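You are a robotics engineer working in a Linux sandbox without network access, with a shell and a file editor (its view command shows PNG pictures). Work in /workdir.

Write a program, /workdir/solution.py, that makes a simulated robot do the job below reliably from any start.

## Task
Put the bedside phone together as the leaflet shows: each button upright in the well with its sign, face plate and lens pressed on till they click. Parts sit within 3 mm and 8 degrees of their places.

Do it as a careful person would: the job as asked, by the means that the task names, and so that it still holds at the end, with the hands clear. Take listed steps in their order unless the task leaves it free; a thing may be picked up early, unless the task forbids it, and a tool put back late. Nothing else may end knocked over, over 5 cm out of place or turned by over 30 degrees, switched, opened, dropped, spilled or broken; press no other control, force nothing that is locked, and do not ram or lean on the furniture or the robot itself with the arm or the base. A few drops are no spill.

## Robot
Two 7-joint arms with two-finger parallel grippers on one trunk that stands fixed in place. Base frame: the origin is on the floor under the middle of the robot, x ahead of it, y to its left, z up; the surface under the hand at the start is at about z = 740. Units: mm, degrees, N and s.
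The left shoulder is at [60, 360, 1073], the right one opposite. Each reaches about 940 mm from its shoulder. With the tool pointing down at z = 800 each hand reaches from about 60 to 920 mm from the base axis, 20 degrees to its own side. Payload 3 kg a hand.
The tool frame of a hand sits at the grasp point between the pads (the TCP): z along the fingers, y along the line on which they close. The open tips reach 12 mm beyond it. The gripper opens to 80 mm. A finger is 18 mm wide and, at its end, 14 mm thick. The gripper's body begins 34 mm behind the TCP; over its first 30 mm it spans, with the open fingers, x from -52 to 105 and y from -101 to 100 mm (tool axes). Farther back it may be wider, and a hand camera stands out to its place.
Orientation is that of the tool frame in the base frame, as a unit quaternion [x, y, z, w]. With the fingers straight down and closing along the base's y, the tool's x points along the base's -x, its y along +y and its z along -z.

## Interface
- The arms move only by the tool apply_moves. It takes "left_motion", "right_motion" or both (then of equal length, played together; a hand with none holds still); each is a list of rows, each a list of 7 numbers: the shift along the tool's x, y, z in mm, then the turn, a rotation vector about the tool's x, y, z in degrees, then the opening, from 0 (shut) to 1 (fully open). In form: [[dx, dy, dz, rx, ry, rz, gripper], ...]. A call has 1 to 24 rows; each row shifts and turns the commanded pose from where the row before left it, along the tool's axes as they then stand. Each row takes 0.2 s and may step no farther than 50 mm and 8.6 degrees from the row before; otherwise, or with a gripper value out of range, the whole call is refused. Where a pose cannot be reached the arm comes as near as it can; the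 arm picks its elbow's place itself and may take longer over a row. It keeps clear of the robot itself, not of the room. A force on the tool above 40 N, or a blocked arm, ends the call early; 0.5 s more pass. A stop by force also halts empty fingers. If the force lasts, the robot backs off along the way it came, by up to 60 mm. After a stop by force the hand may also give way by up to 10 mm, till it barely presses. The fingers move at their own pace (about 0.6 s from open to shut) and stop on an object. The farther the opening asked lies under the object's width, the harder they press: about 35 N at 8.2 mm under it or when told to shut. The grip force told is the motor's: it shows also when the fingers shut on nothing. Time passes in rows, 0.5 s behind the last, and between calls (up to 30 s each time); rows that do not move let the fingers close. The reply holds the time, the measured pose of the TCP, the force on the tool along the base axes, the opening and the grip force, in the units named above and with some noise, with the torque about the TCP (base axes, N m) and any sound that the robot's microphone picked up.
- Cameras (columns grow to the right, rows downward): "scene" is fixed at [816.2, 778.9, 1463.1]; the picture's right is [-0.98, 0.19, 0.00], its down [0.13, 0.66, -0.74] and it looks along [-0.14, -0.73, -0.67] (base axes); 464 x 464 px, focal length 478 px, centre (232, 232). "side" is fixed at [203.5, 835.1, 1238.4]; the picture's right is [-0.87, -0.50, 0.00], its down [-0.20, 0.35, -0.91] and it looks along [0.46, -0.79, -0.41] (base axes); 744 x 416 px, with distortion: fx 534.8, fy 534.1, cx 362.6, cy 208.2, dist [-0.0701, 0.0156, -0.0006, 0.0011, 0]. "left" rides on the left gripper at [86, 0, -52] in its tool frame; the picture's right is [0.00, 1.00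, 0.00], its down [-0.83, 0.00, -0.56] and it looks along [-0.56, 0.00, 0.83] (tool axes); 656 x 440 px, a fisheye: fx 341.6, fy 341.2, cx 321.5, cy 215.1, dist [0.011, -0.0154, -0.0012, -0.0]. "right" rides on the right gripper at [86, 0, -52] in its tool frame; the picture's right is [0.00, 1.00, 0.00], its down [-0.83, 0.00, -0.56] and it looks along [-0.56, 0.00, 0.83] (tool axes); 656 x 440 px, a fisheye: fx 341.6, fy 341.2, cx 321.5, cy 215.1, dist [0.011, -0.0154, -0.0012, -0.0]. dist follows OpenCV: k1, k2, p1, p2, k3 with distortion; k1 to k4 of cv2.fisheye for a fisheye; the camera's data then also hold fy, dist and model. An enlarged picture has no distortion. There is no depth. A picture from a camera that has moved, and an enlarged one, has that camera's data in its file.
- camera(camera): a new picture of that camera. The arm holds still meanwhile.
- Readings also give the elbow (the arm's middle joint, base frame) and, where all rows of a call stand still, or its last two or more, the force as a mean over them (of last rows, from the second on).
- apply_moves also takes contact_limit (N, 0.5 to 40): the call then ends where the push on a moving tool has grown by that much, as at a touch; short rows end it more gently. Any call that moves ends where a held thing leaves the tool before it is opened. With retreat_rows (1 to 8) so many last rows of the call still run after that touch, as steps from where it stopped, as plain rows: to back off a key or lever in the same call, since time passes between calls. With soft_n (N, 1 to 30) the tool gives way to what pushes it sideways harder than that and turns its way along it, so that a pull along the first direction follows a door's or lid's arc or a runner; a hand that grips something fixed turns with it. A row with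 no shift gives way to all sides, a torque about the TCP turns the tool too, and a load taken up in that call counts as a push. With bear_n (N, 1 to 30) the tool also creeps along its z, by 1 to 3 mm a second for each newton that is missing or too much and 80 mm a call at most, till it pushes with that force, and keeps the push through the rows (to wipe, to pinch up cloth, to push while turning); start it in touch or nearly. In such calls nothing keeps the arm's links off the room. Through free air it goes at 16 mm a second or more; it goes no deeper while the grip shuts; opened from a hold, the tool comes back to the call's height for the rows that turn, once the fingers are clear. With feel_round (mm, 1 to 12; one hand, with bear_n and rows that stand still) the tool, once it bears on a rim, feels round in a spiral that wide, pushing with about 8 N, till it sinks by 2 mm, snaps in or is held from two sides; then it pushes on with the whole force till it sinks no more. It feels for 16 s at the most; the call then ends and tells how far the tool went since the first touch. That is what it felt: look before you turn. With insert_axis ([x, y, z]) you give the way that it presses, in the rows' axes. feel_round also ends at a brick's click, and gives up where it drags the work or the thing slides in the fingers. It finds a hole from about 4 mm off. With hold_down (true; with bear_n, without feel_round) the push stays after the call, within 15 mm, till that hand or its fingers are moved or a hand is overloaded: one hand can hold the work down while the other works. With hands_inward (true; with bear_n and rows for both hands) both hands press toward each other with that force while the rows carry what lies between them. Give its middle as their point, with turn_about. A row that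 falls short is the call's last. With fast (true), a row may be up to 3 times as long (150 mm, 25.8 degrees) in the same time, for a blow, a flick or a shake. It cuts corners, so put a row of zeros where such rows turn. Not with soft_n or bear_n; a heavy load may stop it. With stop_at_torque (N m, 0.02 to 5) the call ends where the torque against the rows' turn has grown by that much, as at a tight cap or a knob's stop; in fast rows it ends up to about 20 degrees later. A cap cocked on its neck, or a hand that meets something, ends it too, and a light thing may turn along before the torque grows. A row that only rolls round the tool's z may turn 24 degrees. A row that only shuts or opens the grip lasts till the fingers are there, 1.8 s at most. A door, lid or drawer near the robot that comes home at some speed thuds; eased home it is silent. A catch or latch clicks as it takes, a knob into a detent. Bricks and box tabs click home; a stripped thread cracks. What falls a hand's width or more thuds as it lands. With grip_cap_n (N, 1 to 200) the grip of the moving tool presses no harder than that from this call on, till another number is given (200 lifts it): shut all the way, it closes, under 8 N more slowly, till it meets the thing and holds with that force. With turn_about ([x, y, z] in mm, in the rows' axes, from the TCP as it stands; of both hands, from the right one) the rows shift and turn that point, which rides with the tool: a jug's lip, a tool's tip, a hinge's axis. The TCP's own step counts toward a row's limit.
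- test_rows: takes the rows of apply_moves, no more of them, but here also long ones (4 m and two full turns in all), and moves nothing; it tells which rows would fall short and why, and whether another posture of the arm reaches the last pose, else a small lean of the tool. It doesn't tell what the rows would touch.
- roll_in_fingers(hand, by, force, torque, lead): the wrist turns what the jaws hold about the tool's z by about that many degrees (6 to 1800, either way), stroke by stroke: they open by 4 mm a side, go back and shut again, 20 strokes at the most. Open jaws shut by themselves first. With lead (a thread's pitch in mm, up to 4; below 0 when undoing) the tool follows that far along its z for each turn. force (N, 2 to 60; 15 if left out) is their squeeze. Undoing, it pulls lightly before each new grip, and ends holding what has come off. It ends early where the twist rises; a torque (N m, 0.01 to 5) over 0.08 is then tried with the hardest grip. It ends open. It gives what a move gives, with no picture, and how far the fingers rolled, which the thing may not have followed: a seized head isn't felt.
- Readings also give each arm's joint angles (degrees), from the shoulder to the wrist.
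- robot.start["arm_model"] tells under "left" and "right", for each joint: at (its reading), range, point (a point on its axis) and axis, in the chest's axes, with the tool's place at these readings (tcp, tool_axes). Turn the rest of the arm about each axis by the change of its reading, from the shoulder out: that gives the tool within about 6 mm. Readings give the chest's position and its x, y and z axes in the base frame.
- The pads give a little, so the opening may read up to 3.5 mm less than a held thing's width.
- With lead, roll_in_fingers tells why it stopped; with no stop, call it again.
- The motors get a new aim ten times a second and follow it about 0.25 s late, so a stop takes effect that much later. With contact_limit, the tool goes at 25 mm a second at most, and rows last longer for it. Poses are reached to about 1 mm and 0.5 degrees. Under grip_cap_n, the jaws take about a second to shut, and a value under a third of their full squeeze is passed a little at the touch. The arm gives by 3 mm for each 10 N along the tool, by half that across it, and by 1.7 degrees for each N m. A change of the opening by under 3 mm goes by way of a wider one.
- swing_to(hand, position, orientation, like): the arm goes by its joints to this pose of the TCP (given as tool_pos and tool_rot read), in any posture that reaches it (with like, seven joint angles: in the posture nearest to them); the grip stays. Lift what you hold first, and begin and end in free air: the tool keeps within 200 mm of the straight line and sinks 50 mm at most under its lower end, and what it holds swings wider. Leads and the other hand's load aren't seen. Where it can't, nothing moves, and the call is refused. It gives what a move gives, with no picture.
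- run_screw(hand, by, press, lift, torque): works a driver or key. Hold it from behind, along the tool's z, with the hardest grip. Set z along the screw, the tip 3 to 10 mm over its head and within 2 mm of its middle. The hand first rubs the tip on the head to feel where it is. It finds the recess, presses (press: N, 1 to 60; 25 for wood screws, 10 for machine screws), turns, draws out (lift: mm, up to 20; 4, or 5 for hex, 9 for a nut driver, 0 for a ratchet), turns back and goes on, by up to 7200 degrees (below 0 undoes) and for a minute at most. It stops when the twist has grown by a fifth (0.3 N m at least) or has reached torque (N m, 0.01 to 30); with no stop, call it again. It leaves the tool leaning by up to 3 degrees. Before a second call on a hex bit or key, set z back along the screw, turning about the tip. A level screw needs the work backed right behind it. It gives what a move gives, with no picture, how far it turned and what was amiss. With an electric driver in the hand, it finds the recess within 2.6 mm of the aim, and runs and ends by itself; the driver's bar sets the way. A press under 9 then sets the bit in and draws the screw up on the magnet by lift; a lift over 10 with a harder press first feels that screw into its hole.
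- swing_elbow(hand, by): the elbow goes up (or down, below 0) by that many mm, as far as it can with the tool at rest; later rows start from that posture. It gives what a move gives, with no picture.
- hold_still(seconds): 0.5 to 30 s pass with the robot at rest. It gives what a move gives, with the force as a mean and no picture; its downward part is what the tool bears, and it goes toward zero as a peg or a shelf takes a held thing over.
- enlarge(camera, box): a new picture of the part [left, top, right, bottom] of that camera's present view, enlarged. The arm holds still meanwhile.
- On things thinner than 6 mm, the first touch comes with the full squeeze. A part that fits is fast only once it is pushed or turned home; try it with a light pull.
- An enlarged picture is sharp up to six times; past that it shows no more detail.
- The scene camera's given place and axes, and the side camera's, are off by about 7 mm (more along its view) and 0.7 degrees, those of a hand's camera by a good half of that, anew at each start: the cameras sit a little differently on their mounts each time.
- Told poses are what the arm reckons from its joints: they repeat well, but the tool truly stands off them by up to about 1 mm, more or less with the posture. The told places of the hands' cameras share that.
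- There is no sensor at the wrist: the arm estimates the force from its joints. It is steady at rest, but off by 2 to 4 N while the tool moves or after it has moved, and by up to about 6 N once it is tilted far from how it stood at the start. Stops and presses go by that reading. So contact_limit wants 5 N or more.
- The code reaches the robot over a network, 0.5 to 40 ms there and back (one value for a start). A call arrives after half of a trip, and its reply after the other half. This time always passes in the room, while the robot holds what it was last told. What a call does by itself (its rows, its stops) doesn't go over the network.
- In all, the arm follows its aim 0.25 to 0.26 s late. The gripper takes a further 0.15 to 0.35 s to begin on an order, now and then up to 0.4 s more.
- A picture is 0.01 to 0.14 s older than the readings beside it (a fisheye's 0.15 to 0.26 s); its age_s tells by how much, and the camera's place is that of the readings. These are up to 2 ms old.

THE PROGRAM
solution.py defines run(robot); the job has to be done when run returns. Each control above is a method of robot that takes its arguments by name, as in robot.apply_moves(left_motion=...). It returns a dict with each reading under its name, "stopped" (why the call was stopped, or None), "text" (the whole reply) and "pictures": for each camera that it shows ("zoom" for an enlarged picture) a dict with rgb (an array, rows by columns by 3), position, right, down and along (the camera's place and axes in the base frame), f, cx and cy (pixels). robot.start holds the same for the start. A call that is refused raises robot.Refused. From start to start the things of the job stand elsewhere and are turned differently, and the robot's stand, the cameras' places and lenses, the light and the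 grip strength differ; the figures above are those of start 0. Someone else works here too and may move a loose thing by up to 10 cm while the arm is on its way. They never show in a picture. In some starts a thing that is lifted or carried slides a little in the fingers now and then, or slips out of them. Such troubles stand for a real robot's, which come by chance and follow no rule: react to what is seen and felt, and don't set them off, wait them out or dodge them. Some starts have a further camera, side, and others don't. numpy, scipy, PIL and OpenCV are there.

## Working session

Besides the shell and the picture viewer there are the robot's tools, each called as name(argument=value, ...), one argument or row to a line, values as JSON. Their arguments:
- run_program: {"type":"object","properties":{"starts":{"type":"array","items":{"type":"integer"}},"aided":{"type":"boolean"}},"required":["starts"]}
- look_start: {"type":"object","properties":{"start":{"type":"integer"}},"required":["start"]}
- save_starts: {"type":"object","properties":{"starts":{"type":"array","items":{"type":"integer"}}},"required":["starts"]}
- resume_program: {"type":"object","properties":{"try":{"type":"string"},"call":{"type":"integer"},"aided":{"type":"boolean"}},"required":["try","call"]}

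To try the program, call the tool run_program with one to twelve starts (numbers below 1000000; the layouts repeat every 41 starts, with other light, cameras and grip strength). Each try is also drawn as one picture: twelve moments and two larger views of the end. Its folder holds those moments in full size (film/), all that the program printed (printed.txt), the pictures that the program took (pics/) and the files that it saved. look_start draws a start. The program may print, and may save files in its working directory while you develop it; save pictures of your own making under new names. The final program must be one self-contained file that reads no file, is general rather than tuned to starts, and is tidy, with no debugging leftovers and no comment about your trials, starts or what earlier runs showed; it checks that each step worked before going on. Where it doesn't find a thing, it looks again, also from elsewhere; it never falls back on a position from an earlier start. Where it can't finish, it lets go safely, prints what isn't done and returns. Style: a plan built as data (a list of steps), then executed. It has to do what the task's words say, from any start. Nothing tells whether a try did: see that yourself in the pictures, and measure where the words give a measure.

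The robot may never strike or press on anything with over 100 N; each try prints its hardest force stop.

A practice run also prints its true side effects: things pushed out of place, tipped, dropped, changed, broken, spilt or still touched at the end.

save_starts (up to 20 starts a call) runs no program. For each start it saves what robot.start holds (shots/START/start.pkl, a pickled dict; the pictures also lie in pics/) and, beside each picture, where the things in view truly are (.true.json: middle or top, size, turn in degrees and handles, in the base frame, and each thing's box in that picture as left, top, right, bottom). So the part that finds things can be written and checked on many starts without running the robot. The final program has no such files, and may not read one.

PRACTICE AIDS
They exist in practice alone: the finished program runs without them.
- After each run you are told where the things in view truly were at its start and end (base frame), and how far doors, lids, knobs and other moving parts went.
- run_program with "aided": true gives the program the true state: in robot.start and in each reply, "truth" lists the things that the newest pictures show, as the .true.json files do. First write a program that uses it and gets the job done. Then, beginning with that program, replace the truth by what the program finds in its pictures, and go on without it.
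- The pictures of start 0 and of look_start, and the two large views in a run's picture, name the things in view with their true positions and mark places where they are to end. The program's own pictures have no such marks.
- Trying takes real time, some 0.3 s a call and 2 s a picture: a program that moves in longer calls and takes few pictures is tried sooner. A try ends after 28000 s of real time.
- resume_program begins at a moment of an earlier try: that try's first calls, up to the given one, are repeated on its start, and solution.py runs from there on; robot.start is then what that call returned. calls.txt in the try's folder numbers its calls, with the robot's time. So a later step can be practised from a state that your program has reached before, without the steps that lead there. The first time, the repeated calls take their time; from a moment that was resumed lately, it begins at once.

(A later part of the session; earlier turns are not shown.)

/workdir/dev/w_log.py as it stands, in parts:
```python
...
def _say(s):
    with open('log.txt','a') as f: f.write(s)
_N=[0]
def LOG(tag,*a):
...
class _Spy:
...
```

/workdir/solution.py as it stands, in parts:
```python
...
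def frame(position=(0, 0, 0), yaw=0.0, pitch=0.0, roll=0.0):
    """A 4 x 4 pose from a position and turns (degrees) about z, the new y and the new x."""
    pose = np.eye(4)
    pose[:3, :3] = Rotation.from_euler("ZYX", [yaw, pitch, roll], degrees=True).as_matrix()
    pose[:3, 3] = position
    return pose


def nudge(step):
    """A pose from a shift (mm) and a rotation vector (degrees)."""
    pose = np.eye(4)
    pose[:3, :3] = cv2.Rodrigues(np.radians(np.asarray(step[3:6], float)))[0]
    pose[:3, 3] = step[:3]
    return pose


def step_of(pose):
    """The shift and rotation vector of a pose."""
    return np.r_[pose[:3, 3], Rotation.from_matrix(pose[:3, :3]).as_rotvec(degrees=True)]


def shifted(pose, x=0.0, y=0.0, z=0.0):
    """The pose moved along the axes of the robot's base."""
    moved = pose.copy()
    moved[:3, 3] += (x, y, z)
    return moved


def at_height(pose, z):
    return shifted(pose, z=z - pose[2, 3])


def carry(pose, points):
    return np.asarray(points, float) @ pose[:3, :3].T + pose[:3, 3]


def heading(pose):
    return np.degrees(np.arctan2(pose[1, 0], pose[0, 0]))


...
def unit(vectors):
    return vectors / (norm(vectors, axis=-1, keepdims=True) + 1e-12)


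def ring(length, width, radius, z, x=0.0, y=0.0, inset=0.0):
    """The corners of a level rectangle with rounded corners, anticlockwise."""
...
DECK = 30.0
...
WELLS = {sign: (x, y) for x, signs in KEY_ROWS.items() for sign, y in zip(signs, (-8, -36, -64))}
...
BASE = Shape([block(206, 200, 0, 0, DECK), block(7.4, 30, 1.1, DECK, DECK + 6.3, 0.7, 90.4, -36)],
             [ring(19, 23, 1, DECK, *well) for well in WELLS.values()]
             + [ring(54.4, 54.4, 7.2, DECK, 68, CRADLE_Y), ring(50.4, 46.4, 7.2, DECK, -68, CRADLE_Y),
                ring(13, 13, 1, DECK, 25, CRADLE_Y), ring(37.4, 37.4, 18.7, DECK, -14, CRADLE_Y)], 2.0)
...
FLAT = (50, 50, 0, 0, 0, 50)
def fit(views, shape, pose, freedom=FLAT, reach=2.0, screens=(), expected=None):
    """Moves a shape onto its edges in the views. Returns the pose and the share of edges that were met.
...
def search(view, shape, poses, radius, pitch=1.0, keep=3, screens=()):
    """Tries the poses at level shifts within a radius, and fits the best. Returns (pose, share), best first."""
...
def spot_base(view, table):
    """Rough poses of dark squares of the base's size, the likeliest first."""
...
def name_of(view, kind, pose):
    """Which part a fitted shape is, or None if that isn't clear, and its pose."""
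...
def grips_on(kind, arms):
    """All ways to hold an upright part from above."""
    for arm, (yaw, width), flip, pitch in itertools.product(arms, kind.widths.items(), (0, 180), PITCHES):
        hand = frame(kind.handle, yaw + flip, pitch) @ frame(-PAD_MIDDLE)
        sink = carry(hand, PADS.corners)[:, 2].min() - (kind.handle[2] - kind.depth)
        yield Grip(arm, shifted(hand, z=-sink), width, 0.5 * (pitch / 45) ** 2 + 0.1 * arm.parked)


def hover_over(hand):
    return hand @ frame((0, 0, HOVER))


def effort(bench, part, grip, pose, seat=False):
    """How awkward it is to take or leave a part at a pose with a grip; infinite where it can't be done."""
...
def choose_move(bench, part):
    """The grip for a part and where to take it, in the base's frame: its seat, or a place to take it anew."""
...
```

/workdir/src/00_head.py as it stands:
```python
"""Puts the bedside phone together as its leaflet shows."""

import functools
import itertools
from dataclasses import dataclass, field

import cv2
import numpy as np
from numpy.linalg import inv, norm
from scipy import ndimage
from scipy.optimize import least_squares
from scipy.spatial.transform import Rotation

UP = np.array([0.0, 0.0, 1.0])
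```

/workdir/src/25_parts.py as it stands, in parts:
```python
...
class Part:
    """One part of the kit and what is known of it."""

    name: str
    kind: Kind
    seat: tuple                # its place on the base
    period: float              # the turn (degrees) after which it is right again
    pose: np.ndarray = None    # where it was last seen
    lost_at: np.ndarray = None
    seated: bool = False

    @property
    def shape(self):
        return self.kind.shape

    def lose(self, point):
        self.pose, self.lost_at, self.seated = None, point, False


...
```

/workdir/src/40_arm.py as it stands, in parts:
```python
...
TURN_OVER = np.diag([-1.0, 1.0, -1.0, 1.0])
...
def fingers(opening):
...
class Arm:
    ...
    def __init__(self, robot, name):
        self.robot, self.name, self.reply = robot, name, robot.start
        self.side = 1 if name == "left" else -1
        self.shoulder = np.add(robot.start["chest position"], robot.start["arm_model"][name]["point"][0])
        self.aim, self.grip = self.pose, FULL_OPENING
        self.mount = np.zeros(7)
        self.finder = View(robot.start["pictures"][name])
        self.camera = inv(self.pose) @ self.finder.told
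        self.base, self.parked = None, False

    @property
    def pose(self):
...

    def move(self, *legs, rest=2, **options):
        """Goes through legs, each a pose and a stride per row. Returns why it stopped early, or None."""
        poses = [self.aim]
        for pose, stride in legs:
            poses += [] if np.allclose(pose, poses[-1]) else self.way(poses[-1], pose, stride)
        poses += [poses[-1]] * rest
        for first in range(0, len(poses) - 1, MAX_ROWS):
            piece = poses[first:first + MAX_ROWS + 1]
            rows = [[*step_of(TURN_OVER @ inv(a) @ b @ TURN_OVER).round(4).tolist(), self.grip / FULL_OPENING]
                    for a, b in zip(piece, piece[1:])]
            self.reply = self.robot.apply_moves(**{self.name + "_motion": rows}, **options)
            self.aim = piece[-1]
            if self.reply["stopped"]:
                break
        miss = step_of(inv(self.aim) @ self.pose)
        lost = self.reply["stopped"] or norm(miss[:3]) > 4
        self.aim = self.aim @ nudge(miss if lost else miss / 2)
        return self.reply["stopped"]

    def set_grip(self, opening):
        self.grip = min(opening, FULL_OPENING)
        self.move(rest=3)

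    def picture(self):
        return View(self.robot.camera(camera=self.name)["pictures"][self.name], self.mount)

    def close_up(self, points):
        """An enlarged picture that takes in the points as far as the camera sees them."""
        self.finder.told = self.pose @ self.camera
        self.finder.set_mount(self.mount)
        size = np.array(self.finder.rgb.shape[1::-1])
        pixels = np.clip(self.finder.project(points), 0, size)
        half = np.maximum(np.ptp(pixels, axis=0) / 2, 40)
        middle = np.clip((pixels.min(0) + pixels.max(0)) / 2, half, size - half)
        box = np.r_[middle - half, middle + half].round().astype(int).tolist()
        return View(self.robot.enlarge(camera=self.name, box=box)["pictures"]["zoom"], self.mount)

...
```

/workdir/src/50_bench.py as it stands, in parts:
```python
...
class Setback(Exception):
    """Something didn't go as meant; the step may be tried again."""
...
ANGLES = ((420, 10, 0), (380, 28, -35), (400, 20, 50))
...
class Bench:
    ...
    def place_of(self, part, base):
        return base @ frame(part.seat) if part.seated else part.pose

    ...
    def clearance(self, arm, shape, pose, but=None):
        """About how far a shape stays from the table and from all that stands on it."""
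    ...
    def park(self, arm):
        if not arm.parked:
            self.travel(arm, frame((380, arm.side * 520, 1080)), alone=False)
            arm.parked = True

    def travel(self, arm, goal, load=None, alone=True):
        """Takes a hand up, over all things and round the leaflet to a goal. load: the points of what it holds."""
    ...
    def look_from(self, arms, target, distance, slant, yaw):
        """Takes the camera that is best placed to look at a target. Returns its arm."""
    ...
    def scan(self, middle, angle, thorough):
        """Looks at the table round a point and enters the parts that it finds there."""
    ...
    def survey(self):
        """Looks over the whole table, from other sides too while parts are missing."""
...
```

```bash
cd /workdir && cat src/50_bench.py src/55_planning.py src/60_hands.py
```

```text
# ---------------------------------------------------------------- the bench

class Setback(Exception):
    """Something didn't go as meant; the step may be tried again."""


TABLE_GUESS = 740.0
TILES = ((-130, 0), (-130, 320), (90, 320), (-130, -320), (90, -320))
ANGLES = ((420, 10, 0), (380, 28, -35), (400, 20, 50))
CALIBRATION_ANGLES = ((300, 20, 0), (260, 25, -100), (260, 0, -175), (210, 45, -20))


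class Bench:
    """What is known of the table and the things on it, and the ways to move over it and look at it."""

    def __init__(self, robot):
        self.arms = [Arm(robot, name) for name in ("left", "right")]
        self.parts = kit()
        self.base = self.leaflet = None
        self.maps = []
        self.clutter = np.zeros((0, 3))
        self.unnamed = []

    def place_of(self, part, base):
        return base @ frame(part.seat) if part.seated else part.pose

    def bodies(self, base, but=None):
        """(shape, pose) of the base and of all parts whose places are known."""
        parts = [part for part in self.parts.values() if part is not but and part.pose is not None]
        return [(BASE, base)] + [(part.shape, self.place_of(part, base)) for part in parts] + self.unnamed

    def screens(self, arm, but=None):
        """What may hide edges from an arm's camera, the base last."""
        hand = [(fingers(round(arm.opening)), arm.pose, 1.0)]
        bodies = self.bodies(arm.base, but)
        return hand + [(shape, pose, 1.0) for shape, pose in bodies[1:]] + [(BASE, arm.base, -0.3)]

    def clearance(self, arm, shape, pose, but=None):
        """About how far a shape stays from the table and from all that stands on it."""
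        points = carry(pose, shape.points)
        gaps = [points[:, 2].min() - arm.base[2, 3], EASEL.distance(self.leaflet, points).min()]
        for other, place in self.bodies(arm.base, but):
            if shape.distance(pose, carry(place, other.middle)) < norm(other.size) / 2 + 10:
                gaps += [other.distance(place, points).min(), shape.distance(pose, carry(place, other.corners)).min()]
        return min(gaps)

    # ---- moving

    def park(self, arm):
        if not arm.parked:
            self.travel(arm, frame((380, arm.side * 520, 1080)), alone=False)
            arm.parked = True

    def travel(self, arm, goal, load=None, alone=True):
        """Takes a hand up, over all things and round the leaflet to a goal. load: the points of what it holds."""
        if alone:
            self.park(self.arms[arm is self.arms[0]])
        arm.parked = False
        points = HAND_POINTS if load is None else np.vstack([HAND_POINTS, load])
        floor = (TABLE_GUESS if self.base is None else self.base[2, 3]) + (75 if load is None else 56)
        ends = [shifted(pose, z=max(0, floor - carry(pose, points)[:, 2].min())) for pose in (arm.aim, goal)]
        stops = ends
        for limit in (60, 0, -60, -120) if self.base is not None else ():
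            path = [pose for a, b in zip(stops, stops[1:]) for pose in arm.way(a, b, 30)]
            gaps = [EASEL.distance(self.leaflet, carry(pose, points)).min() for pose in ends + path]
            if min(gaps) >= min(15, gaps[0] - 2, gaps[1] - 2):
                break
            stops = [ends[0], *(shifted(end, x=min(0, self.base[0, 3] + limit - end[0, 3])) for end in ends), ends[1]]
        pace = 44 if load is None else 25
        trouble = arm.move((stops[0], pace / 2), *((stop, pace) for stop in stops[1:]), (goal, pace / 2))
        if trouble or norm((arm.pose - goal)[:3, 3]) > 10:
            raise Setback(trouble or f"the {arm.name} hand didn't get where it was sent")

    def look_from(self, arms, target, distance, slant, yaw):
        """Takes the camera that is best placed to look at a target. Returns its arm."""
        for arm in sorted(arms, key=lambda arm: norm(target - arm.shoulder) + 150 * arm.parked):
            pose = arm.viewpoint(target, distance, slant, yaw * arm.side)
            if pose is not None and EASEL.distance(self.leaflet, carry(pose, HAND_POINTS)).min() > 15:
                arm.grip = FULL_OPENING
                self.travel(arm, pose)
                return arm
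        return None

    # ---- getting to know the base and the cameras

    def find_base(self):
        for arm, place, pitch in ((self.arms[0], (520, 80, 1110), 5), (self.arms[1], (500, -80, 1150), 0),
                                  (self.arms[0], (420, 200, 1200), 5)):
            self.travel(arm, frame(place, 0, pitch))
            for rough in spot_base(arm.picture(), TABLE_GUESS):
                base, share = find_base(arm.close_up(carry(rough, ring(280, 280, 0, DECK))), rough, 35)
                if share > 0.55:
                    self.base = frame(base[:3, 3], heading(base))
                    self.leaflet = self.base @ frame((BASE.size[0] / 2, 0, 0))
                    return
        raise Setback("the base wasn't found")

    def calibrate(self, name):
        """Finds how a hand's camera is mounted, from the base seen from several sides and from the hand's own pads."""
        arm, = (arm for arm in self.arms if arm.name == name)
        sightings, base = [], self.base
        for angle in CALIBRATION_ANGLES:
            if self.look_from([arm], carry(base, (0, 0, DECK)), *angle):
                view = arm.close_up(carry(base, ring(240, 240, 0, DECK)))
                seen, share = find_base(view, base, 12 if sightings else 25)
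                if share > 0.5:
                    arm.mount, base = calibrate(sightings := sightings + [(view, seen)])
                    sightings = [(view, fit([view], BASE, base, LOOSE, 1.5)[0]) for view, _ in sightings]
        if len(sightings) < 2:
            raise Setback(f"the {name} camera doesn't see the base")
        self.travel(arm, base @ frame((-130, 0, 150)))
        view = arm.close_up(carry(arm.pose, 1.15 * PADS.corners))
        pads, share = fit([view], PADS, arm.pose, (5, 5, 5, 1, 0, 1), 3.0)
        arm.mount, arm.base = calibrate(sightings, [(view, PADS, pads, arm.pose)] if share > 0.3 else [])
        self.base = arm.base

    def find_leaflet(self):
        """Finds the leaflet behind the base. Till then the hands keep off all that lies behind the base."""
        for angle in ((470, 30, 0), (450, 20, -25), (430, 40, 20)):
            if arm := self.look_from(self.arms, carry(self.base, (150, 0, 20)), *angle):
                rough = arm.base @ frame((150, 0, 0))
                view = arm.close_up(carry(rough, ring(200, 680, 0, 40, 30)))
                found = search(view, LEAFLET, [rough @ frame(yaw=yaw) for yaw in range(-10, 11)], 140, 3,
                               screens=[(BASE, arm.base, 1), (fingers(80), arm.pose, 5)])
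                LOG("leaflet", found[0][1], step_of(inv(arm.base) @ found[0][0]))
                if found and found[0][1] > 0.5:
                    self.leaflet = found[0][0]
                    return

    # ---- finding the parts

    def note(self, view, kind, pose):
        """Enters a fitted shape as the part that it is. Returns that part, or None."""
        name, pose = name_of(view, kind, pose)
        self.unnamed = [(shape, other) for shape, other in self.unnamed if norm((other - pose)[:3, 3]) > 15]
        if name is None or self.parts[name].seated:
            self.unnamed.append((kind.shape, pose))
            return None
        self.parts[name].pose = pose
        return self.parts[name]

    def missing(self):
        return [part for part in self.parts.values() if part.pose is None]

    def scan(self, middle, angle, thorough):
        """Looks at the table round a point and enters the parts that it finds there."""
        arm = self.look_from(self.arms, middle, *angle)
        if arm is None:
            return
        table = arm.base[2, 3]
        view = arm.close_up(middle + ring(380, 400, 60, 0) * angle[0] / 420)
        screens = [(BASE, arm.base, 3), (fingers(80), arm.pose, 3), (EASEL, self.leaflet, 0)]
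        chart = TableMap(view, np.r_[middle[:2], table], 250, screens)
        for part in self.missing():
            for rough in chart.slabs(part.shape, part.kind is RECEIVER) if part.kind in (SHEET, RECEIVER) else ():
                rough = frame((*view.slide(rough[:3, 3], table + part.shape.middle[2])[:2], table), heading(rough))
                rough, share, _ = large_part_at(view, part.kind, rough, 24, screens)
                if share > 0.33 and part.pose is None:
                    close = arm.close_up(carry(rough, 1.25 * part.shape.corners))
                    pose, share, reverse = large_part_at(close, part.kind, rough, 24, screens)
                    if share > max(0.42, reverse + 0.06) and close.shows(carry(pose, part.shape.corners)).all():
                        part.pose = pose
        for point, _, radius, length in sorted(chart.spots(), key=lambda spot: spot[3]):
            known = any(part.shape.distance(part.pose, view.slide(point, table + 0.5 * part.shape.size[2])) < 8
                        for part in self.parts.values() if part.pose is not None)
            likely = radius > 4 and length < 48
            if self.missing() and not known and (likely or thorough) and view.shows(around(point, 15)).all():
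                close = arm.close_up(around(point, 40))
                if found := small_part_at(close, point, table, screens):
                    self.note(close, *found)
        self.maps.append(chart)

    def survey(self):
        """Looks over the whole table, from other sides too while parts are missing."""
        for turn, angle in enumerate(ANGLES):
            for _, pose in list(self.unnamed):
                if self.missing():
                    self.scan(pose[:3, 3], (260, *angle[1:]), False)
            for tile in TILES:
                if self.missing():
                    self.scan(carry(self.base, (*tile, 0)), angle, turn == 2)


# ---------------------------------------------------------------- choosing grips

PITCHES = (0, -10, 10, -20, 20, 30, 38, 46, 54)
PAD_MIDDLE = np.array([0, 0, -3.0])
HOVER = 55.0
REGRIP_COST = 1.0


@dataclass(eq=False)
class Grip:
    """A way for one arm to hold a part."""

    arm: Arm
    hand: np.ndarray   # the hand's pose in the part's frame
    width: float
    cost: float


def grips_on(kind, arms):
    """All ways to hold an upright part from above."""
    for arm, (yaw, width), flip, pitch in itertools.product(arms, kind.widths.items(), (0, 180), PITCHES):
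        hand = frame(kind.handle, yaw + flip, pitch) @ frame(-PAD_MIDDLE)
        sink = carry(hand, PADS.corners)[:, 2].min() - (kind.handle[2] - kind.depth)
        yield Grip(arm, shifted(hand, z=-sink), width, 0.5 * (pitch / 45) ** 2 + 0.1 * arm.parked)


def hover_over(hand):
    return hand @ frame((0, 0, HOVER))


def effort(bench, part, grip, pose, seat=False):
    """How awkward it is to take or leave a part at a pose with a grip; infinite where it can't be done."""
    arm, hand = grip.arm, pose @ grip.hand
    if seat and part.kind is KEY:
        hand = shifted(hand, z=KEY.depth + 2)
    cost = max(arm.strain(hand), arm.strain(hover_over(hand)))
    if np.isinf(cost) or arm.side * hand[1, 3] < -220:
        return np.inf
    tips = bench.clearance(arm, fingers(round(grip.width + (-1 if seat else 12))), hand, part)
    body = min(bench.clearance(arm, HAND_BODY, pose, part) for pose in (hand, hover_over(hand)))
    if tips < 0.3 or body < 4:
        return np.inf
    return cost + 0.5 * max(0, 1 - body / 12)


def free_spots(bench, part):
    """A few places on the table, near the base, where a part can be set down and taken again."""
    radius = norm(part.shape.size[:2]) / 2
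    spots = []
    for x, y in itertools.product(range(-240, 41, 15), range(-300, 301, 15)):
        point = carry(bench.base, (x, y, 0))
        room = min(shape.distance(pose, point + 2 * UP) for shape, pose in bench.bodies(bench.base, part)) - radius
        if room > 15 and any(chart.holds(point, radius + 20) for chart in bench.maps):
            spots.append((min(room, 60) - 0.1 * abs(point[1]) - 0.05 * abs(x + 170), point))
    chosen = []
    for _, point in sorted(spots, key=lambda spot: -spot[0]):
        if all(norm(point - other) > 70 for other in chosen):
            chosen.append(point)
    return chosen[:4]


def choose_move(bench, part):
    """The grip for a part and where to take it, in the base's frame: its seat, or a place to take it anew."""
    grips = list(grips_on(part.kind, bench.arms))
    picks = np.array([grip.cost + effort(bench, part, grip, part.pose) for grip in grips])
    seats = [frame(part.seat, yaw) for yaw in range(0, 360, part.period)]
    puts = np.array([[effort(bench, part, grip, bench.base @ seat, True) for grip in grips] for seat in seats])
    best = (picks + puts.min(0)).argmin()
    moves = [((picks + puts.min(0))[best], grips[best], seats[puts[:, best].argmin()])]
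    onward = puts.min(0) + [grip.cost for grip in grips]
    if moves[0][0] > picks.min() + onward.min() + REGRIP_COST:
        for spot, yaw in itertools.product(free_spots(bench, part), range(0, part.period, 45)):
            pose = frame(spot, yaw)
            stay = np.array([effort(bench, part, grip, pose) if min(pick, rest) < np.inf else np.inf
                             for grip, pick, rest in zip(grips, picks, onward)])
            cost = (picks + stay).min() + (stay + onward).min() + REGRIP_COST
            moves.append((cost, grips[(picks + stay).argmin()], inv(bench.base) @ pose))
    cost, grip, target = min(moves, key=lambda move: move[0])
    if np.isinf(cost):
        raise Setback("no hand can take it there")
    return grip, target


# ---------------------------------------------------------------- handling parts

SQUEEZE = 8.5
IN_HAND = (4, 1, 4, 0.3, 8, 0.3)
IN_SEAT = (0.3, 0.3, 6, 1, 1, 2)


def span_of(shape, pose, margin):
    """Points that take in a shape and a margin round it."""
    return carry(pose, shape.corners + margin * unit(shape.corners - shape.middle))


def pick(bench, part, grip):
    """Takes a part up. Returns its pose in the hand."""
    arm = grip.arm
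    arm.grip = grip.width + 12
    bench.travel(arm, hover_over(part.pose @ grip.hand))
    view = arm.close_up(span_of(part.shape, part.pose, 22))
    poses = [frame(part.pose[:3, 3], turn) @ frame(-part.pose[:3, 3]) @ part.pose for turn in (-3, -1.5, 0, 1.5, 3)]
    found = search(view, part.shape, [at_height(pose, arm.base[2, 3]) for pose in poses], 8, keep=2, screens=bench.screens(arm, part))
    LOG("pick", part, arm, view, found[0] if found else None, part.pose)
    if not found or found[0][1] < 0.4 or name_of(view, part.kind, found[0][0])[0] not in (part.name, None):
        part.lose(part.pose[:3, 3])
        raise Setback("it isn't where it was")
    part.pose = found[0][0]
    hand = part.pose @ grip.hand
    arm.move((hand @ frame((0, 0, 28)), 12), rest=1)
    if arm.move((hand, 4.5), contact_limit=10):
        part.lose(part.pose[:3, 3])
        raise Setback("the fingers met something on their way down")
    arm.set_grip(grip.width - SQUEEZE)
    held = inv(arm.pose) @ part.pose
    LOG("grip", arm.opening, grip.width, step_of(held @ grip.hand))
    check_hold(part, grip)
    slip = step_of(held @ grip.hand) * (1, 0, 1, 0, 1, 0)
    part.lose(part.pose[:3, 3])
    return nudge(slip) @ inv(grip.hand)


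def check_hold(part, grip):
    if not -4.5 < grip.arm.opening - grip.width < 4:
        part.lose(grip.arm.pose[:3, 3])
        raise Setback("it isn't between the fingers")


def sight(bench, part, grip, held, target):
    """Looks at a held part over its target. Returns its pose in the hand and the base's pose."""
    arm = grip.arm
    check_hold(part, grip)
    points = np.vstack([span_of(part.shape, arm.pose @ held, 8), carry(arm.base @ target, ring(90, 90, 30, 10))])
    view = arm.close_up(points)
    screens = bench.screens(arm, part)
    pose, share = fit([view], part.shape, arm.pose @ held, IN_HAND, 2.5, screens[:1])
    LOG("held", part, arm, view, (pose, share), arm.pose @ held)
    base, base_share = fit([view], BASE, arm.base, (2, 2, 2, 0.2, 0.2, 1), 2.0, screens[:-1] + [(part.shape, pose, 1.0)])
    LOG("base", part, arm, view, (base, base_share), arm.base, target)
    return inv(arm.pose) @ pose, base if base_share > 0.45 else arm.base


def put(bench, part, grip, held, target):
    """Takes a held part to a target, given in the base's frame, and lets go of it there."""
    arm, seat = grip.arm, target[2, 3] > 5
    rise = max(part.kind.entry + 4, DECK + 17 - target[2, 3]) if seat else 30
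    bench.travel(arm, shifted(arm.base @ target, z=rise) @ inv(held), carry(held, part.shape.corners))
    held, base = sight(bench, part, grip, held, target)
    hand = (base if seat else arm.base) @ target @ inv(held)
    short = next(z for z in np.arange(0, 30, 0.5)
                 if bench.clearance(arm, fingers(round(grip.width + part.kind.slack - 2)), shifted(arm.base @ target @ inv(held), z=z)) > 0.6)
    gate = (part.kind.entry if seat else 0) + 2.5
    arm.move((shifted(hand, z=rise), 5), (shifted(hand, z=gate), 6), rest=3)
    LOG("gate", short, step_of(inv(shifted(hand, z=gate)) @ arm.pose), arm.force)
    trouble = arm.move((shifted(hand, z=gate - 0.5), 1), (shifted(hand, z=short), 1.2), rest=3, contact_limit=12)
    LOG("down", bool(trouble), (arm.pose - hand)[:3, 3], arm.force)
    arm.set_grip(grip.width + part.kind.slack)
    arm.move((shifted(arm.aim, z=10), 4), (hover_over(shifted(arm.aim, z=10)), 15))
    return base


def check_seat(bench, arm, part, target):
    view = arm.close_up(np.vstack([span_of(part.shape, arm.base @ target, 10), carry(arm.base @ target, ring(90, 90, 30, 10))]))
    screens = bench.screens(arm, part)
    base, base_share = fit([view], BASE, arm.base, (2, 2, 2, 0.2, 0.2, 1), 2.0, screens[:-1] + [(part.shape, arm.base @ target, 2.0)])
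    pose, share = fit([view], part.shape, base @ target, IN_SEAT, 2.5, screens)
    LOG("seat", part, arm, view, (pose, share), base @ target)
    part.pose, part.seated = pose, target[2, 3] > 5


def seat_part(bench, name):
    part = bench.parts[name]
    while not part.seated:
        if part.pose is None:
            bench.survey()
        if part.pose is None:
            raise Setback("it wasn't found")
        grip, target = choose_move(bench, part)
        LOG("move", name, grip, target)
        held = pick(bench, part, grip)
        put(bench, part, grip, held, target)
        check_seat(bench, grip.arm, part, target)
```

```bash
cd /workdir && for f in dev/w_log.py dev/t1.py dev/t2.py dev/t3.py dev/state.py dev/lib.py dev/lg dev/v.py; do echo "=== $f"; cat $f; done; ls runs; nproc; free -g
```

```text
=== dev/w_log.py
import pickle,time,os
_P=[];_L=[]
def _f(a,n=1): return '['+' '.join(f'{x:.{n}f}' for x in np.ravel(a))+']'
def _pic(v): return dict(rgb=v.rgb.astype(np.uint8),f=v.told_focal[0],fy=v.told_focal[1],cx=v.centre[0],cy=v.centre[1],position=v.told[:3,3],right=v.told[:3,0],down=v.told[:3,1],along=v.told[:3,2],dist=v.fisheye,model=None if v.fisheye is None else 'fisheye')
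def _say(s):
    with open('log.txt','a') as f: f.write(s)
_N=[0]
def LOG(tag,*a):
    if tag in('pick','held','seat','base'):
        part,arm,view,found,exp=a[:5]
        if found is None: return _say(f' {tag}:none')
        T=a[5] if tag=='base' else np.eye(4)
        _P.append((tag,part.name,_pic(view) if tag!='base' else None,arm.mount,found[0],arm.pose,arm.opening,exp))
        _say(f' {tag}#{len(_P)-1} {found[1]:.2f}{_f(step_of(inv(exp@T)@found[0]@T))}')
    elif tag=='move':
        e=Rotation.from_matrix((a[2]@a[1].hand)[:3,:3]).as_euler('ZYX',degrees=True)
        _say(f'\n{a[0]} @{_N[0]} {a[1].arm.name[0]} {_f(e[:2],0)} w{a[1].width}'+('' if a[2][2,3]>5 else f' STAGE{_f(a[2][:2,3],0)}'))
    else: _say(f' {tag} '+' '.join(_f(x) if isinstance(x,np.ndarray) else f'{x:.2f}' if isinstance(x,float) else str(x) for x in a))
class _Spy:
    def __init__(s,r): s.r=r;s.start=r.start;s.Refused=r.Refused
    def __getattr__(s,k):
        def call(**kw):
            _N[0]+=1;out=getattr(s.r,k)(**kw)
            extra={x:out[x] for x in out if x not in s.start and out[x] and 'mean' not in x and 'allow' not in x}
            if extra: _say(f' <<{_N[0]} {extra}>>')
            if out.get('stopped') and 'as much as was asked' not in out['stopped']: _say(f' <<{_N[0]} {out["stopped"]}>>')
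            return out
        return call
=== dev/t1.py
def run(robot):
    b=Bench(_Spy(robot))
    try:
        b.find_base();b.calibrate('left');b.calibrate('right');b.survey()
        _say(f'missing {[p.name for p in b.missing()]}')
        for n in ['red','green','blue',*SIGNS,'face plate']:
            for k in range(3):
                try: seat_part(b,n);break
                except Setback as e: _say(f' !!{e}')
    finally:
        pickle.dump((_P,{a.name:(a.mount,a.base) for a in b.arms},{n:(p.pose,p.seated) for n,p in b.parts.items()}),open('log.pkl','wb'))
=== dev/t2.py
def run(robot):
    for n in('left','right'): robot.start['pictures'][n]=robot.camera(camera=n)['pictures'][n]
    r=robot.hold_still(seconds=.5)
    for k in r:
        if k not in robot.start: robot.start[k]=r[k]
    b=_bench(robot)
    def shot(a,p,tag):
        _P.append((tag,p.name,_pic(a.close_up(span_of(p.shape,a.base@frame(p.seat),12))),a.mount,a.base@frame(p.seat),a.pose,a.opening,None))
    try:
        b.find_leaflet()
        for n in['face plate','lens']:
            seat_part(b,n);p=b.parts[n];a=[a for a in b.arms if not a.parked][0]
            top=a.base@frame(p.seat)@frame(p.kind.handle)@frame((0,0,TIP))
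            a.grip=80;b.travel(a,shifted(top,x=-20 if n=='lens' else -130,z=25));shot(a,p,'before')
            a.grip=0;b.travel(a,shifted(top,z=15))
            a.move((shifted(top,z=-3),.5),contact_limit=6);_say(f'\n touch {_f((a.pose-top)[:3,3])} {_f(a.force)}')
            for k in range(9):
                t=a.move((shifted(a.aim,z=-1.3),.7),rest=3);_say(f'\n  {(a.aim-top)[2,3]:.1f} {(a.pose-top)[2,3]:.1f} {_f(a.force)}')
                if 'lick' in a.reply['text']: print(a.reply['text'][:900])
                if t: break
            a.move((shifted(top,z=25),10));a.grip=80
            b.travel(a,shifted(top,x=-20 if n=='lens' else -130,z=25));shot(a,p,'after')
        for n in('sounder','plunger','handset'): seat_part(b,n)
    finally: _dump(b)
=== dev/t3.py
def run(robot):
    for n in('left','right'): robot.start['pictures'][n]=robot.camera(camera=n)['pictures'][n]
    b=_bench(robot);a=b.arms[0];a.grip=0
    for yaw,pitch in((0,0),(0,-20),(-175,45)):
        h=a.base@frame((-90,24,DECK),yaw,pitch)@frame(-PAD_MIDDLE);h=shifted(h,z=a.base[2,3]+DECK-carry(h,fingers(0).corners)[:,2].min())
        if a.strain(h)>3: print('skip',pitch);continue
        b.travel(a,shifted(h,z=6));a.move((shifted(h,z=-3),.3),contact_limit=5);print(pitch,_f((a.pose-h)[:3,3]))
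    h=a.base@frame((-120,50,TIP+15));b.travel(a,h)
    t=a.move((shifted(h,x=20),.5),contact_limit=12);print('push',bool(t),_f((a.pose-h)[:3,3]),_f(a.force))
    a.move((h,5));b.travel(a,shifted(h,z=100))
    for x in (905,910,915,920):
        g=frame((x,84,790),180,46);ps=[a.aim]+a.way(a.aim,g,45,12)
        r=robot.test_rows(left_motion=[[*step_of(TURN_OVER@inv(p)@q@TURN_OVER).round(4).tolist(),0] for p,q in zip(ps,ps[1:])])
        print(x,round(a.stretch(g)[2],1),r['text'][:260])
=== dev/state.py
import sys,pickle,numpy as np
_,cal,parts,*lf=pickle.load(open(sys.argv[1]+'/log.pkl','rb'))
L=lambda a:None if a is None else np.asarray(a).tolist()
print('_LEAF=',L(lf[0]) if lf else None);print('_CAL=',{k:(L(m),L(b)) for k,(m,b) in cal.items()})
print('_PARTS=',{k:(L(p),bool(s)) for k,(p,s) in parts.items()})
print('''
def _bench(robot):
    b=Bench(_Spy(robot))
    for a in b.arms: a.mount,a.base=map(np.array,_CAL[a.name]);b.base=a.base;a.grip=a.opening;a.parked=abs(a.pose[1,3])>500
    for k,(p,s) in _PARTS.items(): b.parts[k].pose=None if p is None else np.array(p);b.parts[k].seated=s
    b.leaflet=np.array(_LEAF) if _LEAF else b.base@frame((105,0,0))
    return b
def _dump(b): pickle.dump((_P,{a.name:(a.mount,a.base) for a in b.arms},{n:(p.pose,p.seated) for n,p in b.parts.items()},b.leaflet),open('log.pkl','wb'))
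''')
=== dev/lib.py
import sys,glob,pickle,json,os
sys.path.insert(0,'/workdir/dev')
from util import sheet,load,C0
for f in sorted(glob.glob('/workdir/src/*.py')): exec(compile(open(f).read(),f,'exec'))
np.set_printoptions(suppress=True,linewidth=170,precision=2)
def draw(view,items,screens=(),gam=.55,flip=True,up=1):
    im=(255*(view.rgb/255.)**gam).astype(np.uint8)
    if up>1: im=cv2.resize(im,None,fx=up,fy=up,interpolation=cv2.INTER_CUBIC)
    for k,(shape,pose) in enumerate(items):
        p,_=shape.outline(pose,view,screens)
        for u,v in (view.project(carry(pose,p))+.5)*up-.5: cv2.circle(im,(int(u*16),int(v*16)),12,[(255,0,255),(0,255,0),(255,255,0)][k%3],-1,cv2.LINE_AA,4)
    return im[::-1,::-1] if flip else im
def show(p): return np.r_[p[:3,3],Rotation.from_matrix(p[:3,:3]).as_euler('ZYX',degrees=True)].round(2)
NAMES=dict(zip('one two three four five six seven eight nine star zero hash'.split(),'123456789*0#'))
def truth(s):
    T={}
    for f in glob.glob(f'/workdir/shots/{s}/**/*.true.json',recursive=True):
        j=json.load(open(f));j=j if isinstance(j,list) else j['things']
        for t in j:
            w=t['name'].split()[0];T[NAMES.get(w,w)]=t
    return T
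RUNS=[(s,f'runs/007_start{s}/log.pkl') for s in (2,10,14,15)]+[(s,f'runs/008_start{s}/log2.pkl') for s in (1,5,9,12,19)]
def LOG(*a): pass
class Fake:
    start=pickle.load(open('/workdir/shots/1/start.pkl','rb'))
def bench_of(run):
    P,cal,parts,lf=pickle.load(open(run+'/log.pkl','rb'));b=Bench(Fake());b.leaflet=lf
    for a in b.arms: a.mount,a.base=cal[a.name];b.base=a.base
    for k,(p,s) in parts.items(): b.parts[k].pose,b.parts[k].seated=p,s
    return b,P
=== dev/lg
#!/bin/bash
sed -E 's/ <<[0-9]+ \{"(left|right) joints allow[^>]*>>//g;s/-?0\.0\b/0/g;s/([ [-])0\./\1./g' "$@"
=== dev/v.py
from lib import *
# usage: v.py run idx... : draws logged fits
run=sys.argv[1];P=pickle.load(open(run+'/log.pkl','rb'))[0];parts=kit();ims=[];lab=[]
for a in sys.argv[2:]:
    i=int(a.rstrip('r'));tag,name,pic,m,pose,hand,op,exp=P[i]
    j=i
    while P[j][2] is None: j-=1
    v=View(P[j][2],m);sh=BASE if tag=='base' else parts[name].shape
    ims.append(cv2.resize(draw(v,[] if a[-1]=='r' else [(sh,pose)],[(fingers(round(op)),hand,1)],gam=.6),(490,490),interpolation=cv2.INTER_AREA));lab.append(f'{i} {tag} {name}')
sheet(ims,min(4,len(ims)),'pics/a.png',lab)
002_start1
003_start0
004_start0
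005_start0
006_start0
007_start10
007_start14
007_start15
007_start2
008_start1
008_start12
008_start19
008_start5
008_start9
009_start11
009_start13
009_start3
009_start4
009_start6
009_start7
010_start1
011_start1
012_start1
013_start1
014_start1
2
               total        used        free      shared  buff/cache   available
Mem:               3           0           3           0           0           3
Swap:              0           0           0
```

View /workdir/start0/pics/000_scene.png

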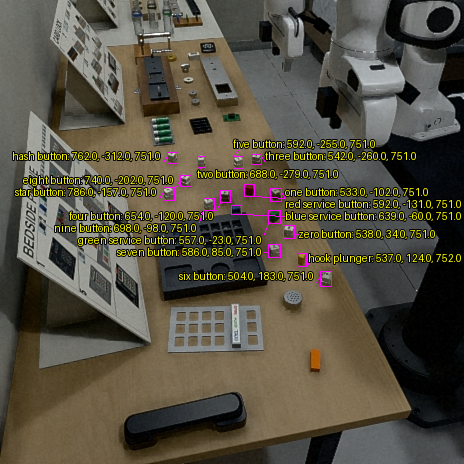

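```bash
cd /workdir && python - <<'E'
import re
p='src/40_arm.py';s=open(p).read()
s=s.replace("""        self.base, self.parked = None, False
""","""        self.base, self.parked = None, False
        self.clicks = 0
""")
s=s.replace("""    def move(self, *legs""","""    def ask(self, control, **arguments):
        \"\"\"Uses one of the robot's controls and listens for a click.\"\"\"
        reply = getattr(self.robot, control)(**arguments)
        self.clicks += any(sound in str(reply.get("heard")) for sound in ("snap", "click"))
        return reply

    def move(self, *legs""")
s=s.replace("""self.robot.apply_moves(**{""","""self.ask("apply_moves", **{""")
s=s.replace("""self.robot.camera(camera""","""self.ask("camera", camera""").replace("""self.robot.enlarge(camera""","""self.ask("enlarge", camera""")
open(p,'w').write(s)

p='src/25_parts.py';s=open(p).read()
s=s.replace("""    seated: bool = False
""","""    seated: bool = False
    clicked: bool = False
""")
open(p,'w').write(s)

p='src/50_bench.py';s=open(p).read()
s=s.replace("""        self.clutter = np.zeros((0, 3))
""","")
s=s.replace("""    # ---- finding the parts
""","""    def follow_base(self, arm, seen):
        \"\"\"Takes over where an arm sees the base, if that has moved.\"\"\"
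        shift = frame((*seen[:2, 3], arm.base[2, 3]), heading(seen)) @ inv(arm.base)
        corners = carry(arm.base, BASE.corners)
        if norm(carry(shift, corners) - corners, axis=1).max() > 2:
            LOG("follow", step_of(inv(arm.base) @ shift @ arm.base))
            for holder in (self, *self.arms):
                holder.base = shift @ holder.base

    def check_base(self):
        \"\"\"Looks whether the base still stands where it stood.\"\"\"
        for angle in ANGLES:
            if arm := self.look_from(self.arms, carry(self.base, (0, 0, DECK)), *angle):
                for rough in [arm.base, *spot_base(arm.picture(), arm.base[2, 3])]:
                    view = arm.close_up(carry(rough, ring(280, 280, 0, DECK)))
                    found = search(view, BASE, [rough @ frame(yaw=yaw) for yaw in range(-6, 7)], 30, 2, keep=2)
                    LOG("rebase", found[0][1])
                    if found and found[0][1] > 0.45:
                        return self.follow_base(arm, found[0][0])
        raise Setback("the base wasn't found")

    # ---- finding the parts
""")
s=s.rstrip('\n')+'''

    def find(self, part):
        """Looks for a part where it was lost, then everywhere."""
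        for angle in ANGLES:
            if part.pose is None and part.lost_at is not None:
                self.scan(np.r_[part.lost_at[:2], self.base[2, 3]], angle, angle is not ANGLES[0])
        if part.pose is None:
            self.survey()
        if part.pose is None:
            raise Setback("it wasn't found")


'''
open(p,'w').write(s)
E
cat > src/60_hands.py <<'E'
# ---------------------------------------------------------------- handling parts

SQUEEZE = 8.5
IN_HAND = (4, 1, 4, 0.3, 8, 0.3)
IN_SEAT = (0.3, 0.3, 6, 1, 1, 2)
NEARLY_STILL = (2, 2, 2, 0.2, 0.2, 1)
SLIDES = [(x, 0, z, 0, pitch, 0) for x in (0, -4, 4) for z in (0, -4) for pitch in (0, -12, 12)]


def span_of(shape, pose, margin):
    """Points that take in a shape and a margin round it."""
    return carry(pose, shape.corners + margin * unit(shape.corners - shape.middle))


def surroundings(shape, pose):
    return carry(pose, ring(*shape.size[:2] + 75, 30, 10))


def holds(grip):
    return -4.5 < grip.arm.opening - grip.width < 4


def let_go(arm, opening):
    arm.set_grip(opening)
    arm.move((shifted(arm.aim, z=10), 4), (hover_over(shifted(arm.aim, z=10)), 15))


def pick(bench, part, grip):
    """Closes the fingers on a part. Returns its pose in the hand."""
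    arm = grip.arm
    arm.grip = grip.width + 12
    bench.travel(arm, hover_over(part.pose @ grip.hand))
    view = arm.close_up(span_of(part.shape, part.pose, 22))
    poses = [frame(part.pose[:3, 3], turn) @ frame(-part.pose[:3, 3]) @ part.pose for turn in (-3, -1.5, 0, 1.5, 3)]
    found = search(view, part.shape, [at_height(pose, arm.base[2, 3]) for pose in poses], 8, keep=2, screens=bench.screens(arm, part))
    LOG("pick", part, arm, view, found[0] if found else None, part.pose)
    if not found or found[0][1] < 0.4 or name_of(view, part.kind, found[0][0])[0] not in (part.name, None):
        raise Setback("it isn't where it was")
    part.pose = found[0][0]
    hand = part.pose @ grip.hand
    if arm.move((hand @ frame((0, 0, 28)), 12), rest=1) or arm.move((hand, 4.5), contact_limit=10):
        raise Setback("the fingers met something on their way down")
    arm.set_grip(grip.width - SQUEEZE)
    slip = step_of(inv(arm.pose) @ hand)
    LOG("grip", arm.opening, grip.width, slip)
    if not holds(grip):
        raise Setback("the fingers didn't get it")
    return nudge(slip * (1, 0, 1, 0, 1, 0)) @ inv(grip.hand)


def base_in(bench, arm, view, part, pose):
    """The base as a view shows it round a part."""
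    screens = bench.screens(arm, part)[:-1] + [(part.shape, pose, 1.5)]
    base, share = fit([view], BASE, arm.base, NEARLY_STILL, 2.0, screens)
    LOG("base", part, arm, view, (base, share), arm.base, frame(part.seat))
    if share < 0.45:
        raise Setback("the base isn't where it was")
    bench.follow_base(arm, base)
    return base


def sight(bench, part, grip, held, target):
    """Looks at a held part over its target. Returns its pose in the hand and the target's pose."""
    arm = grip.arm
    view = arm.close_up(np.vstack([span_of(part.shape, arm.pose @ held, 8), surroundings(part.shape, arm.base @ target)]))
    fits = []
    for slide in SLIDES:
        fits.append(fit([view], part.shape, arm.pose @ nudge(slide) @ held, IN_HAND, 2.5, bench.screens(arm)[:1]))
        if fits[0][1] > 0.62:
            break
    pose, share = max(fits, key=lambda found: found[1])
    LOG("held", part, arm, view, (pose, share), arm.pose @ held)
    if share < 0.4 or not holds(grip):
        raise Setback("it has slipped in the fingers")
    return inv(arm.pose) @ pose, (base_in(bench, arm, view, part, pose) if is_seat(target) else arm.base) @ target


def is_seat(target):
    return target[2, 3] > 15


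def put(bench, part, grip, held, target):
    """Takes a held part to a target, given in the base's frame, and lowers it as far as the fingers have room."""
    arm, entry = grip.arm, part.kind.entry if is_seat(target) else 0
    rise = max(entry + 4, DECK + 17 - target[2, 3]) if entry else 30
    bench.travel(arm, shifted(arm.base @ target, z=rise) @ inv(held), carry(held, part.shape.corners))
    opened = fingers(round(grip.width + part.kind.slack - 2))
    for attempt in range(3):
        held, goal = sight(bench, part, grip, held, target)
        hand = goal @ inv(held)
        short = next(z for z in np.arange(0, 60, 0.5)
                     if bench.clearance(arm, opened, shifted(arm.base @ target @ inv(held), z=z), part) > 0.6)
        if trouble := arm.move((shifted(hand, z=rise), 5), (shifted(hand, z=entry + 2.5), 6), rest=3):
            raise Setback(trouble)
        LOG("gate", short, step_of(inv(shifted(hand, z=entry + 2.5)) @ arm.pose)[:3], arm.force)
        trouble = arm.move((shifted(hand, z=entry + 2), 1), (shifted(hand, z=short), 1.2), rest=3, contact_limit=12)
        LOG("down", bool(trouble), (arm.pose - hand)[:3, 3], arm.force)
        if attempt and (arm.pose - hand)[2, 3] > max(entry - 1.5, short + 1):
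            trouble = arm.move(rest=3, bear_n=8, feel_round=2 + attempt, insert_axis=(-UP @ (arm.pose @ TURN_OVER)[:3, :3]).tolist())
            LOG("feel", str(trouble), (arm.pose - hand)[:3, 3], arm.force)
            arm.aim = arm.pose
        if not holds(grip):
            raise Setback("it slipped out of the fingers")
        if not entry or (arm.pose - hand)[2, 3] < max(entry - 1.5, short + 1):
            return
        arm.move((shifted(hand, z=rise), 4))
    raise Setback("it doesn't go in")


def check_place(bench, arm, part, target):
    """Looks whether a part rests at a target, given in the base's frame, and enters it there."""
    expected = arm.base @ target
    view = arm.close_up(np.vstack([span_of(part.shape, expected, 10), surroundings(part.shape, expected)]))
    if is_seat(target):
        expected = base_in(bench, arm, view, part, expected) @ target
    pose, share = fit([view], part.shape, expected, IN_SEAT if is_seat(target) else FLAT, 2.5, bench.screens(arm, part))
    LOG("seat", part, arm, view, (pose, share), expected)
    miss = step_of(inv(expected) @ pose)
    if share < 0.35 or is_seat(target) and (norm(miss[:3]) > 3 or norm(miss[3:]) > 5):
        raise Setback("it doesn't sit right")
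    part.pose, part.seated = pose, is_seat(target)


def give_back(bench, part, grip):
    """Frees a hand after a setback: what it still holds goes back where it was taken."""
    arm, hand = grip.arm, part.pose @ grip.hand
    if arm.grip < grip.width and arm.opening > arm.grip + 3 and norm((arm.pose - hand)[:3, 3]) > 10:
        with contextlib.suppress(Setback):
            bench.travel(arm, shifted(hand, z=20), carry(inv(grip.hand), part.shape.corners))
            arm.move((hand, 2), contact_limit=6)
    part.lose(carry(arm.pose @ inv(grip.hand), part.shape.middle))
    let_go(arm, max(arm.opening, grip.width + part.kind.slack))


def transfer(bench, part, grip, target):
    clicks = grip.arm.clicks
    try:
        put(bench, part, grip, pick(bench, part, grip), target)
    except Setback:
        give_back(bench, part, grip)
        raise
    let_go(grip.arm, grip.width + part.kind.slack)
    part.lose(carry(bench.base @ target, part.shape.middle))
    part.clicked = grip.arm.clicks > clicks
    check_place(bench, grip.arm, part, target)


def seat_part(bench, name):
    part = bench.parts[name]
    for _ in range(4):
        bench.find(part)
        grip, target = choose_move(bench, part)
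        LOG("move", name, grip, target)
        transfer(bench, part, grip, target)
        if part.seated:
            return
    raise Setback("no hand can take it to its place")


def press_home(bench, name):
    """Presses on a part with shut fingers till it clicks."""
    part = bench.parts[name]
    if part.clicked:
        return
    grip = min(grips_on(part.kind, bench.arms),
               key=lambda grip: grip.cost + effort(bench, part, grip, bench.place_of(part, bench.base), True))
    arm, clicks = grip.arm, grip.arm.clicks
    tips = carry(grip.hand, fingers(0).corners)
    tip = tips[tips[:, 2] < tips[:, 2].min() + 0.5].mean(0)
    hand = bench.place_of(part, arm.base) @ shifted(grip.hand, *(part.kind.handle - tip))
    arm.grip = 0
    bench.travel(arm, shifted(hand, z=12))
    for force in (18, 30):
        if not part.clicked:
            arm.move((shifted(hand, z=4), 2), rest=1)
            arm.move((shifted(hand, z=-12), 0.75), rest=1, contact_limit=force)
            LOG("press", (arm.pose - hand)[:3, 3], arm.force)
            arm.move((shifted(hand, z=12), 4))
            part.clicked = arm.clicks > clicks
    arm.move((hover_over(hand), 15))
    if not part.clicked:
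        raise Setback("it didn't click")


E
cat > src/90_plan.py <<'E'
# ---------------------------------------------------------------- the plan

def clear_hands(bench):
    for arm in bench.arms:
        bench.park(arm)


PLAN = [
    ("find the base", Bench.find_base),
    ("calibrate the left camera", Bench.calibrate, "left"),
    ("calibrate the right camera", Bench.calibrate, "right"),
    ("find the leaflet", Bench.find_leaflet),
    ("find the parts", Bench.survey),
    *((f"put button {sign} in its well", seat_part, sign) for sign in WELLS),
    ("lay the face plate on", seat_part, "face plate"),
    ("press the face plate till it clicks", press_home, "face plate"),
    ("set the lens on", seat_part, "lens"),
    ("press the lens till it clicks", press_home, "lens"),
    ("put the sounder in", seat_part, "sounder"),
    ("put the plunger in", seat_part, "plunger"),
    ("lay the handset in its cradle", seat_part, "handset"),
]
ATTEMPTS = 4


def attempt(bench, title, action, *arguments):
    """Does one step of the plan, again after a setback. Returns whether it worked."""
    for count in range(ATTEMPTS):
        try:
            if count and all(arm.base is not None for arm in bench.arms):
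                bench.check_base()
            action(bench, *arguments)
            return True
        except Setback as setback:
            LOG("!!", str(setback))
            print(f"{title}: {setback}")
            if "wasn't found" in str(setback): break
    return False


def run(robot):
    bench = Bench(robot)
    for title, *_ in itertools.dropwhile(lambda step: attempt(bench, *step), PLAN):
        print("not done:", title)
    with contextlib.suppress(Setback):
        clear_hands(bench)
E
sed -i 's/^import functools/import contextlib\nimport functools/; s/import dataclass, field/import dataclass/' src/00_head.py
cat > dev/t1.py <<'E'
_run,_Bench0=run,Bench;_B=[]
class Bench(_Bench0):
    def __init__(s,r): _Bench0.__init__(s,r);_B.append(s)
def run(robot):
    try: _run(_Spy(robot))
    finally:
        b=_B[0];_say(f'\nend @{_N[0]}\n')
        pickle.dump((_P,{a.name:(a.mount,a.base) for a in b.arms},{n:(p.pose,p.seated) for n,p in b.parts.items()},b.leaflet),open('log.pkl','wb'))
E
cat > dev/mk <<'E'
#!/bin/bash
cd /workdir; cat src/*.py dev/w_log.py dev/t1.py > solution.py; python -c "import ast;ast.parse(open('solution.py').read())" && python -m pyflakes solution.py 2>/dev/null | head
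E
chmod +x dev/mk; dev/mk; python -c "import solution"; df -h /workdir | tail -1; ls runs/010_start1; du -sh runs/010_start1/*
```

```text
/dev/vda        252G  2.6G   79G   4% /
calls.txt
film
film.png
log.pkl
log.txt
pics
printed.txt
solution.py
8.0K	runs/010_start1/calls.txt
2.6M	runs/010_start1/film
1.2M	runs/010_start1/film.png
61M	runs/010_start1/log.pkl
24K	runs/010_start1/log.txt
66M	runs/010_start1/pics
0	runs/010_start1/printed.txt
60K	runs/010_start1/solution.py
```

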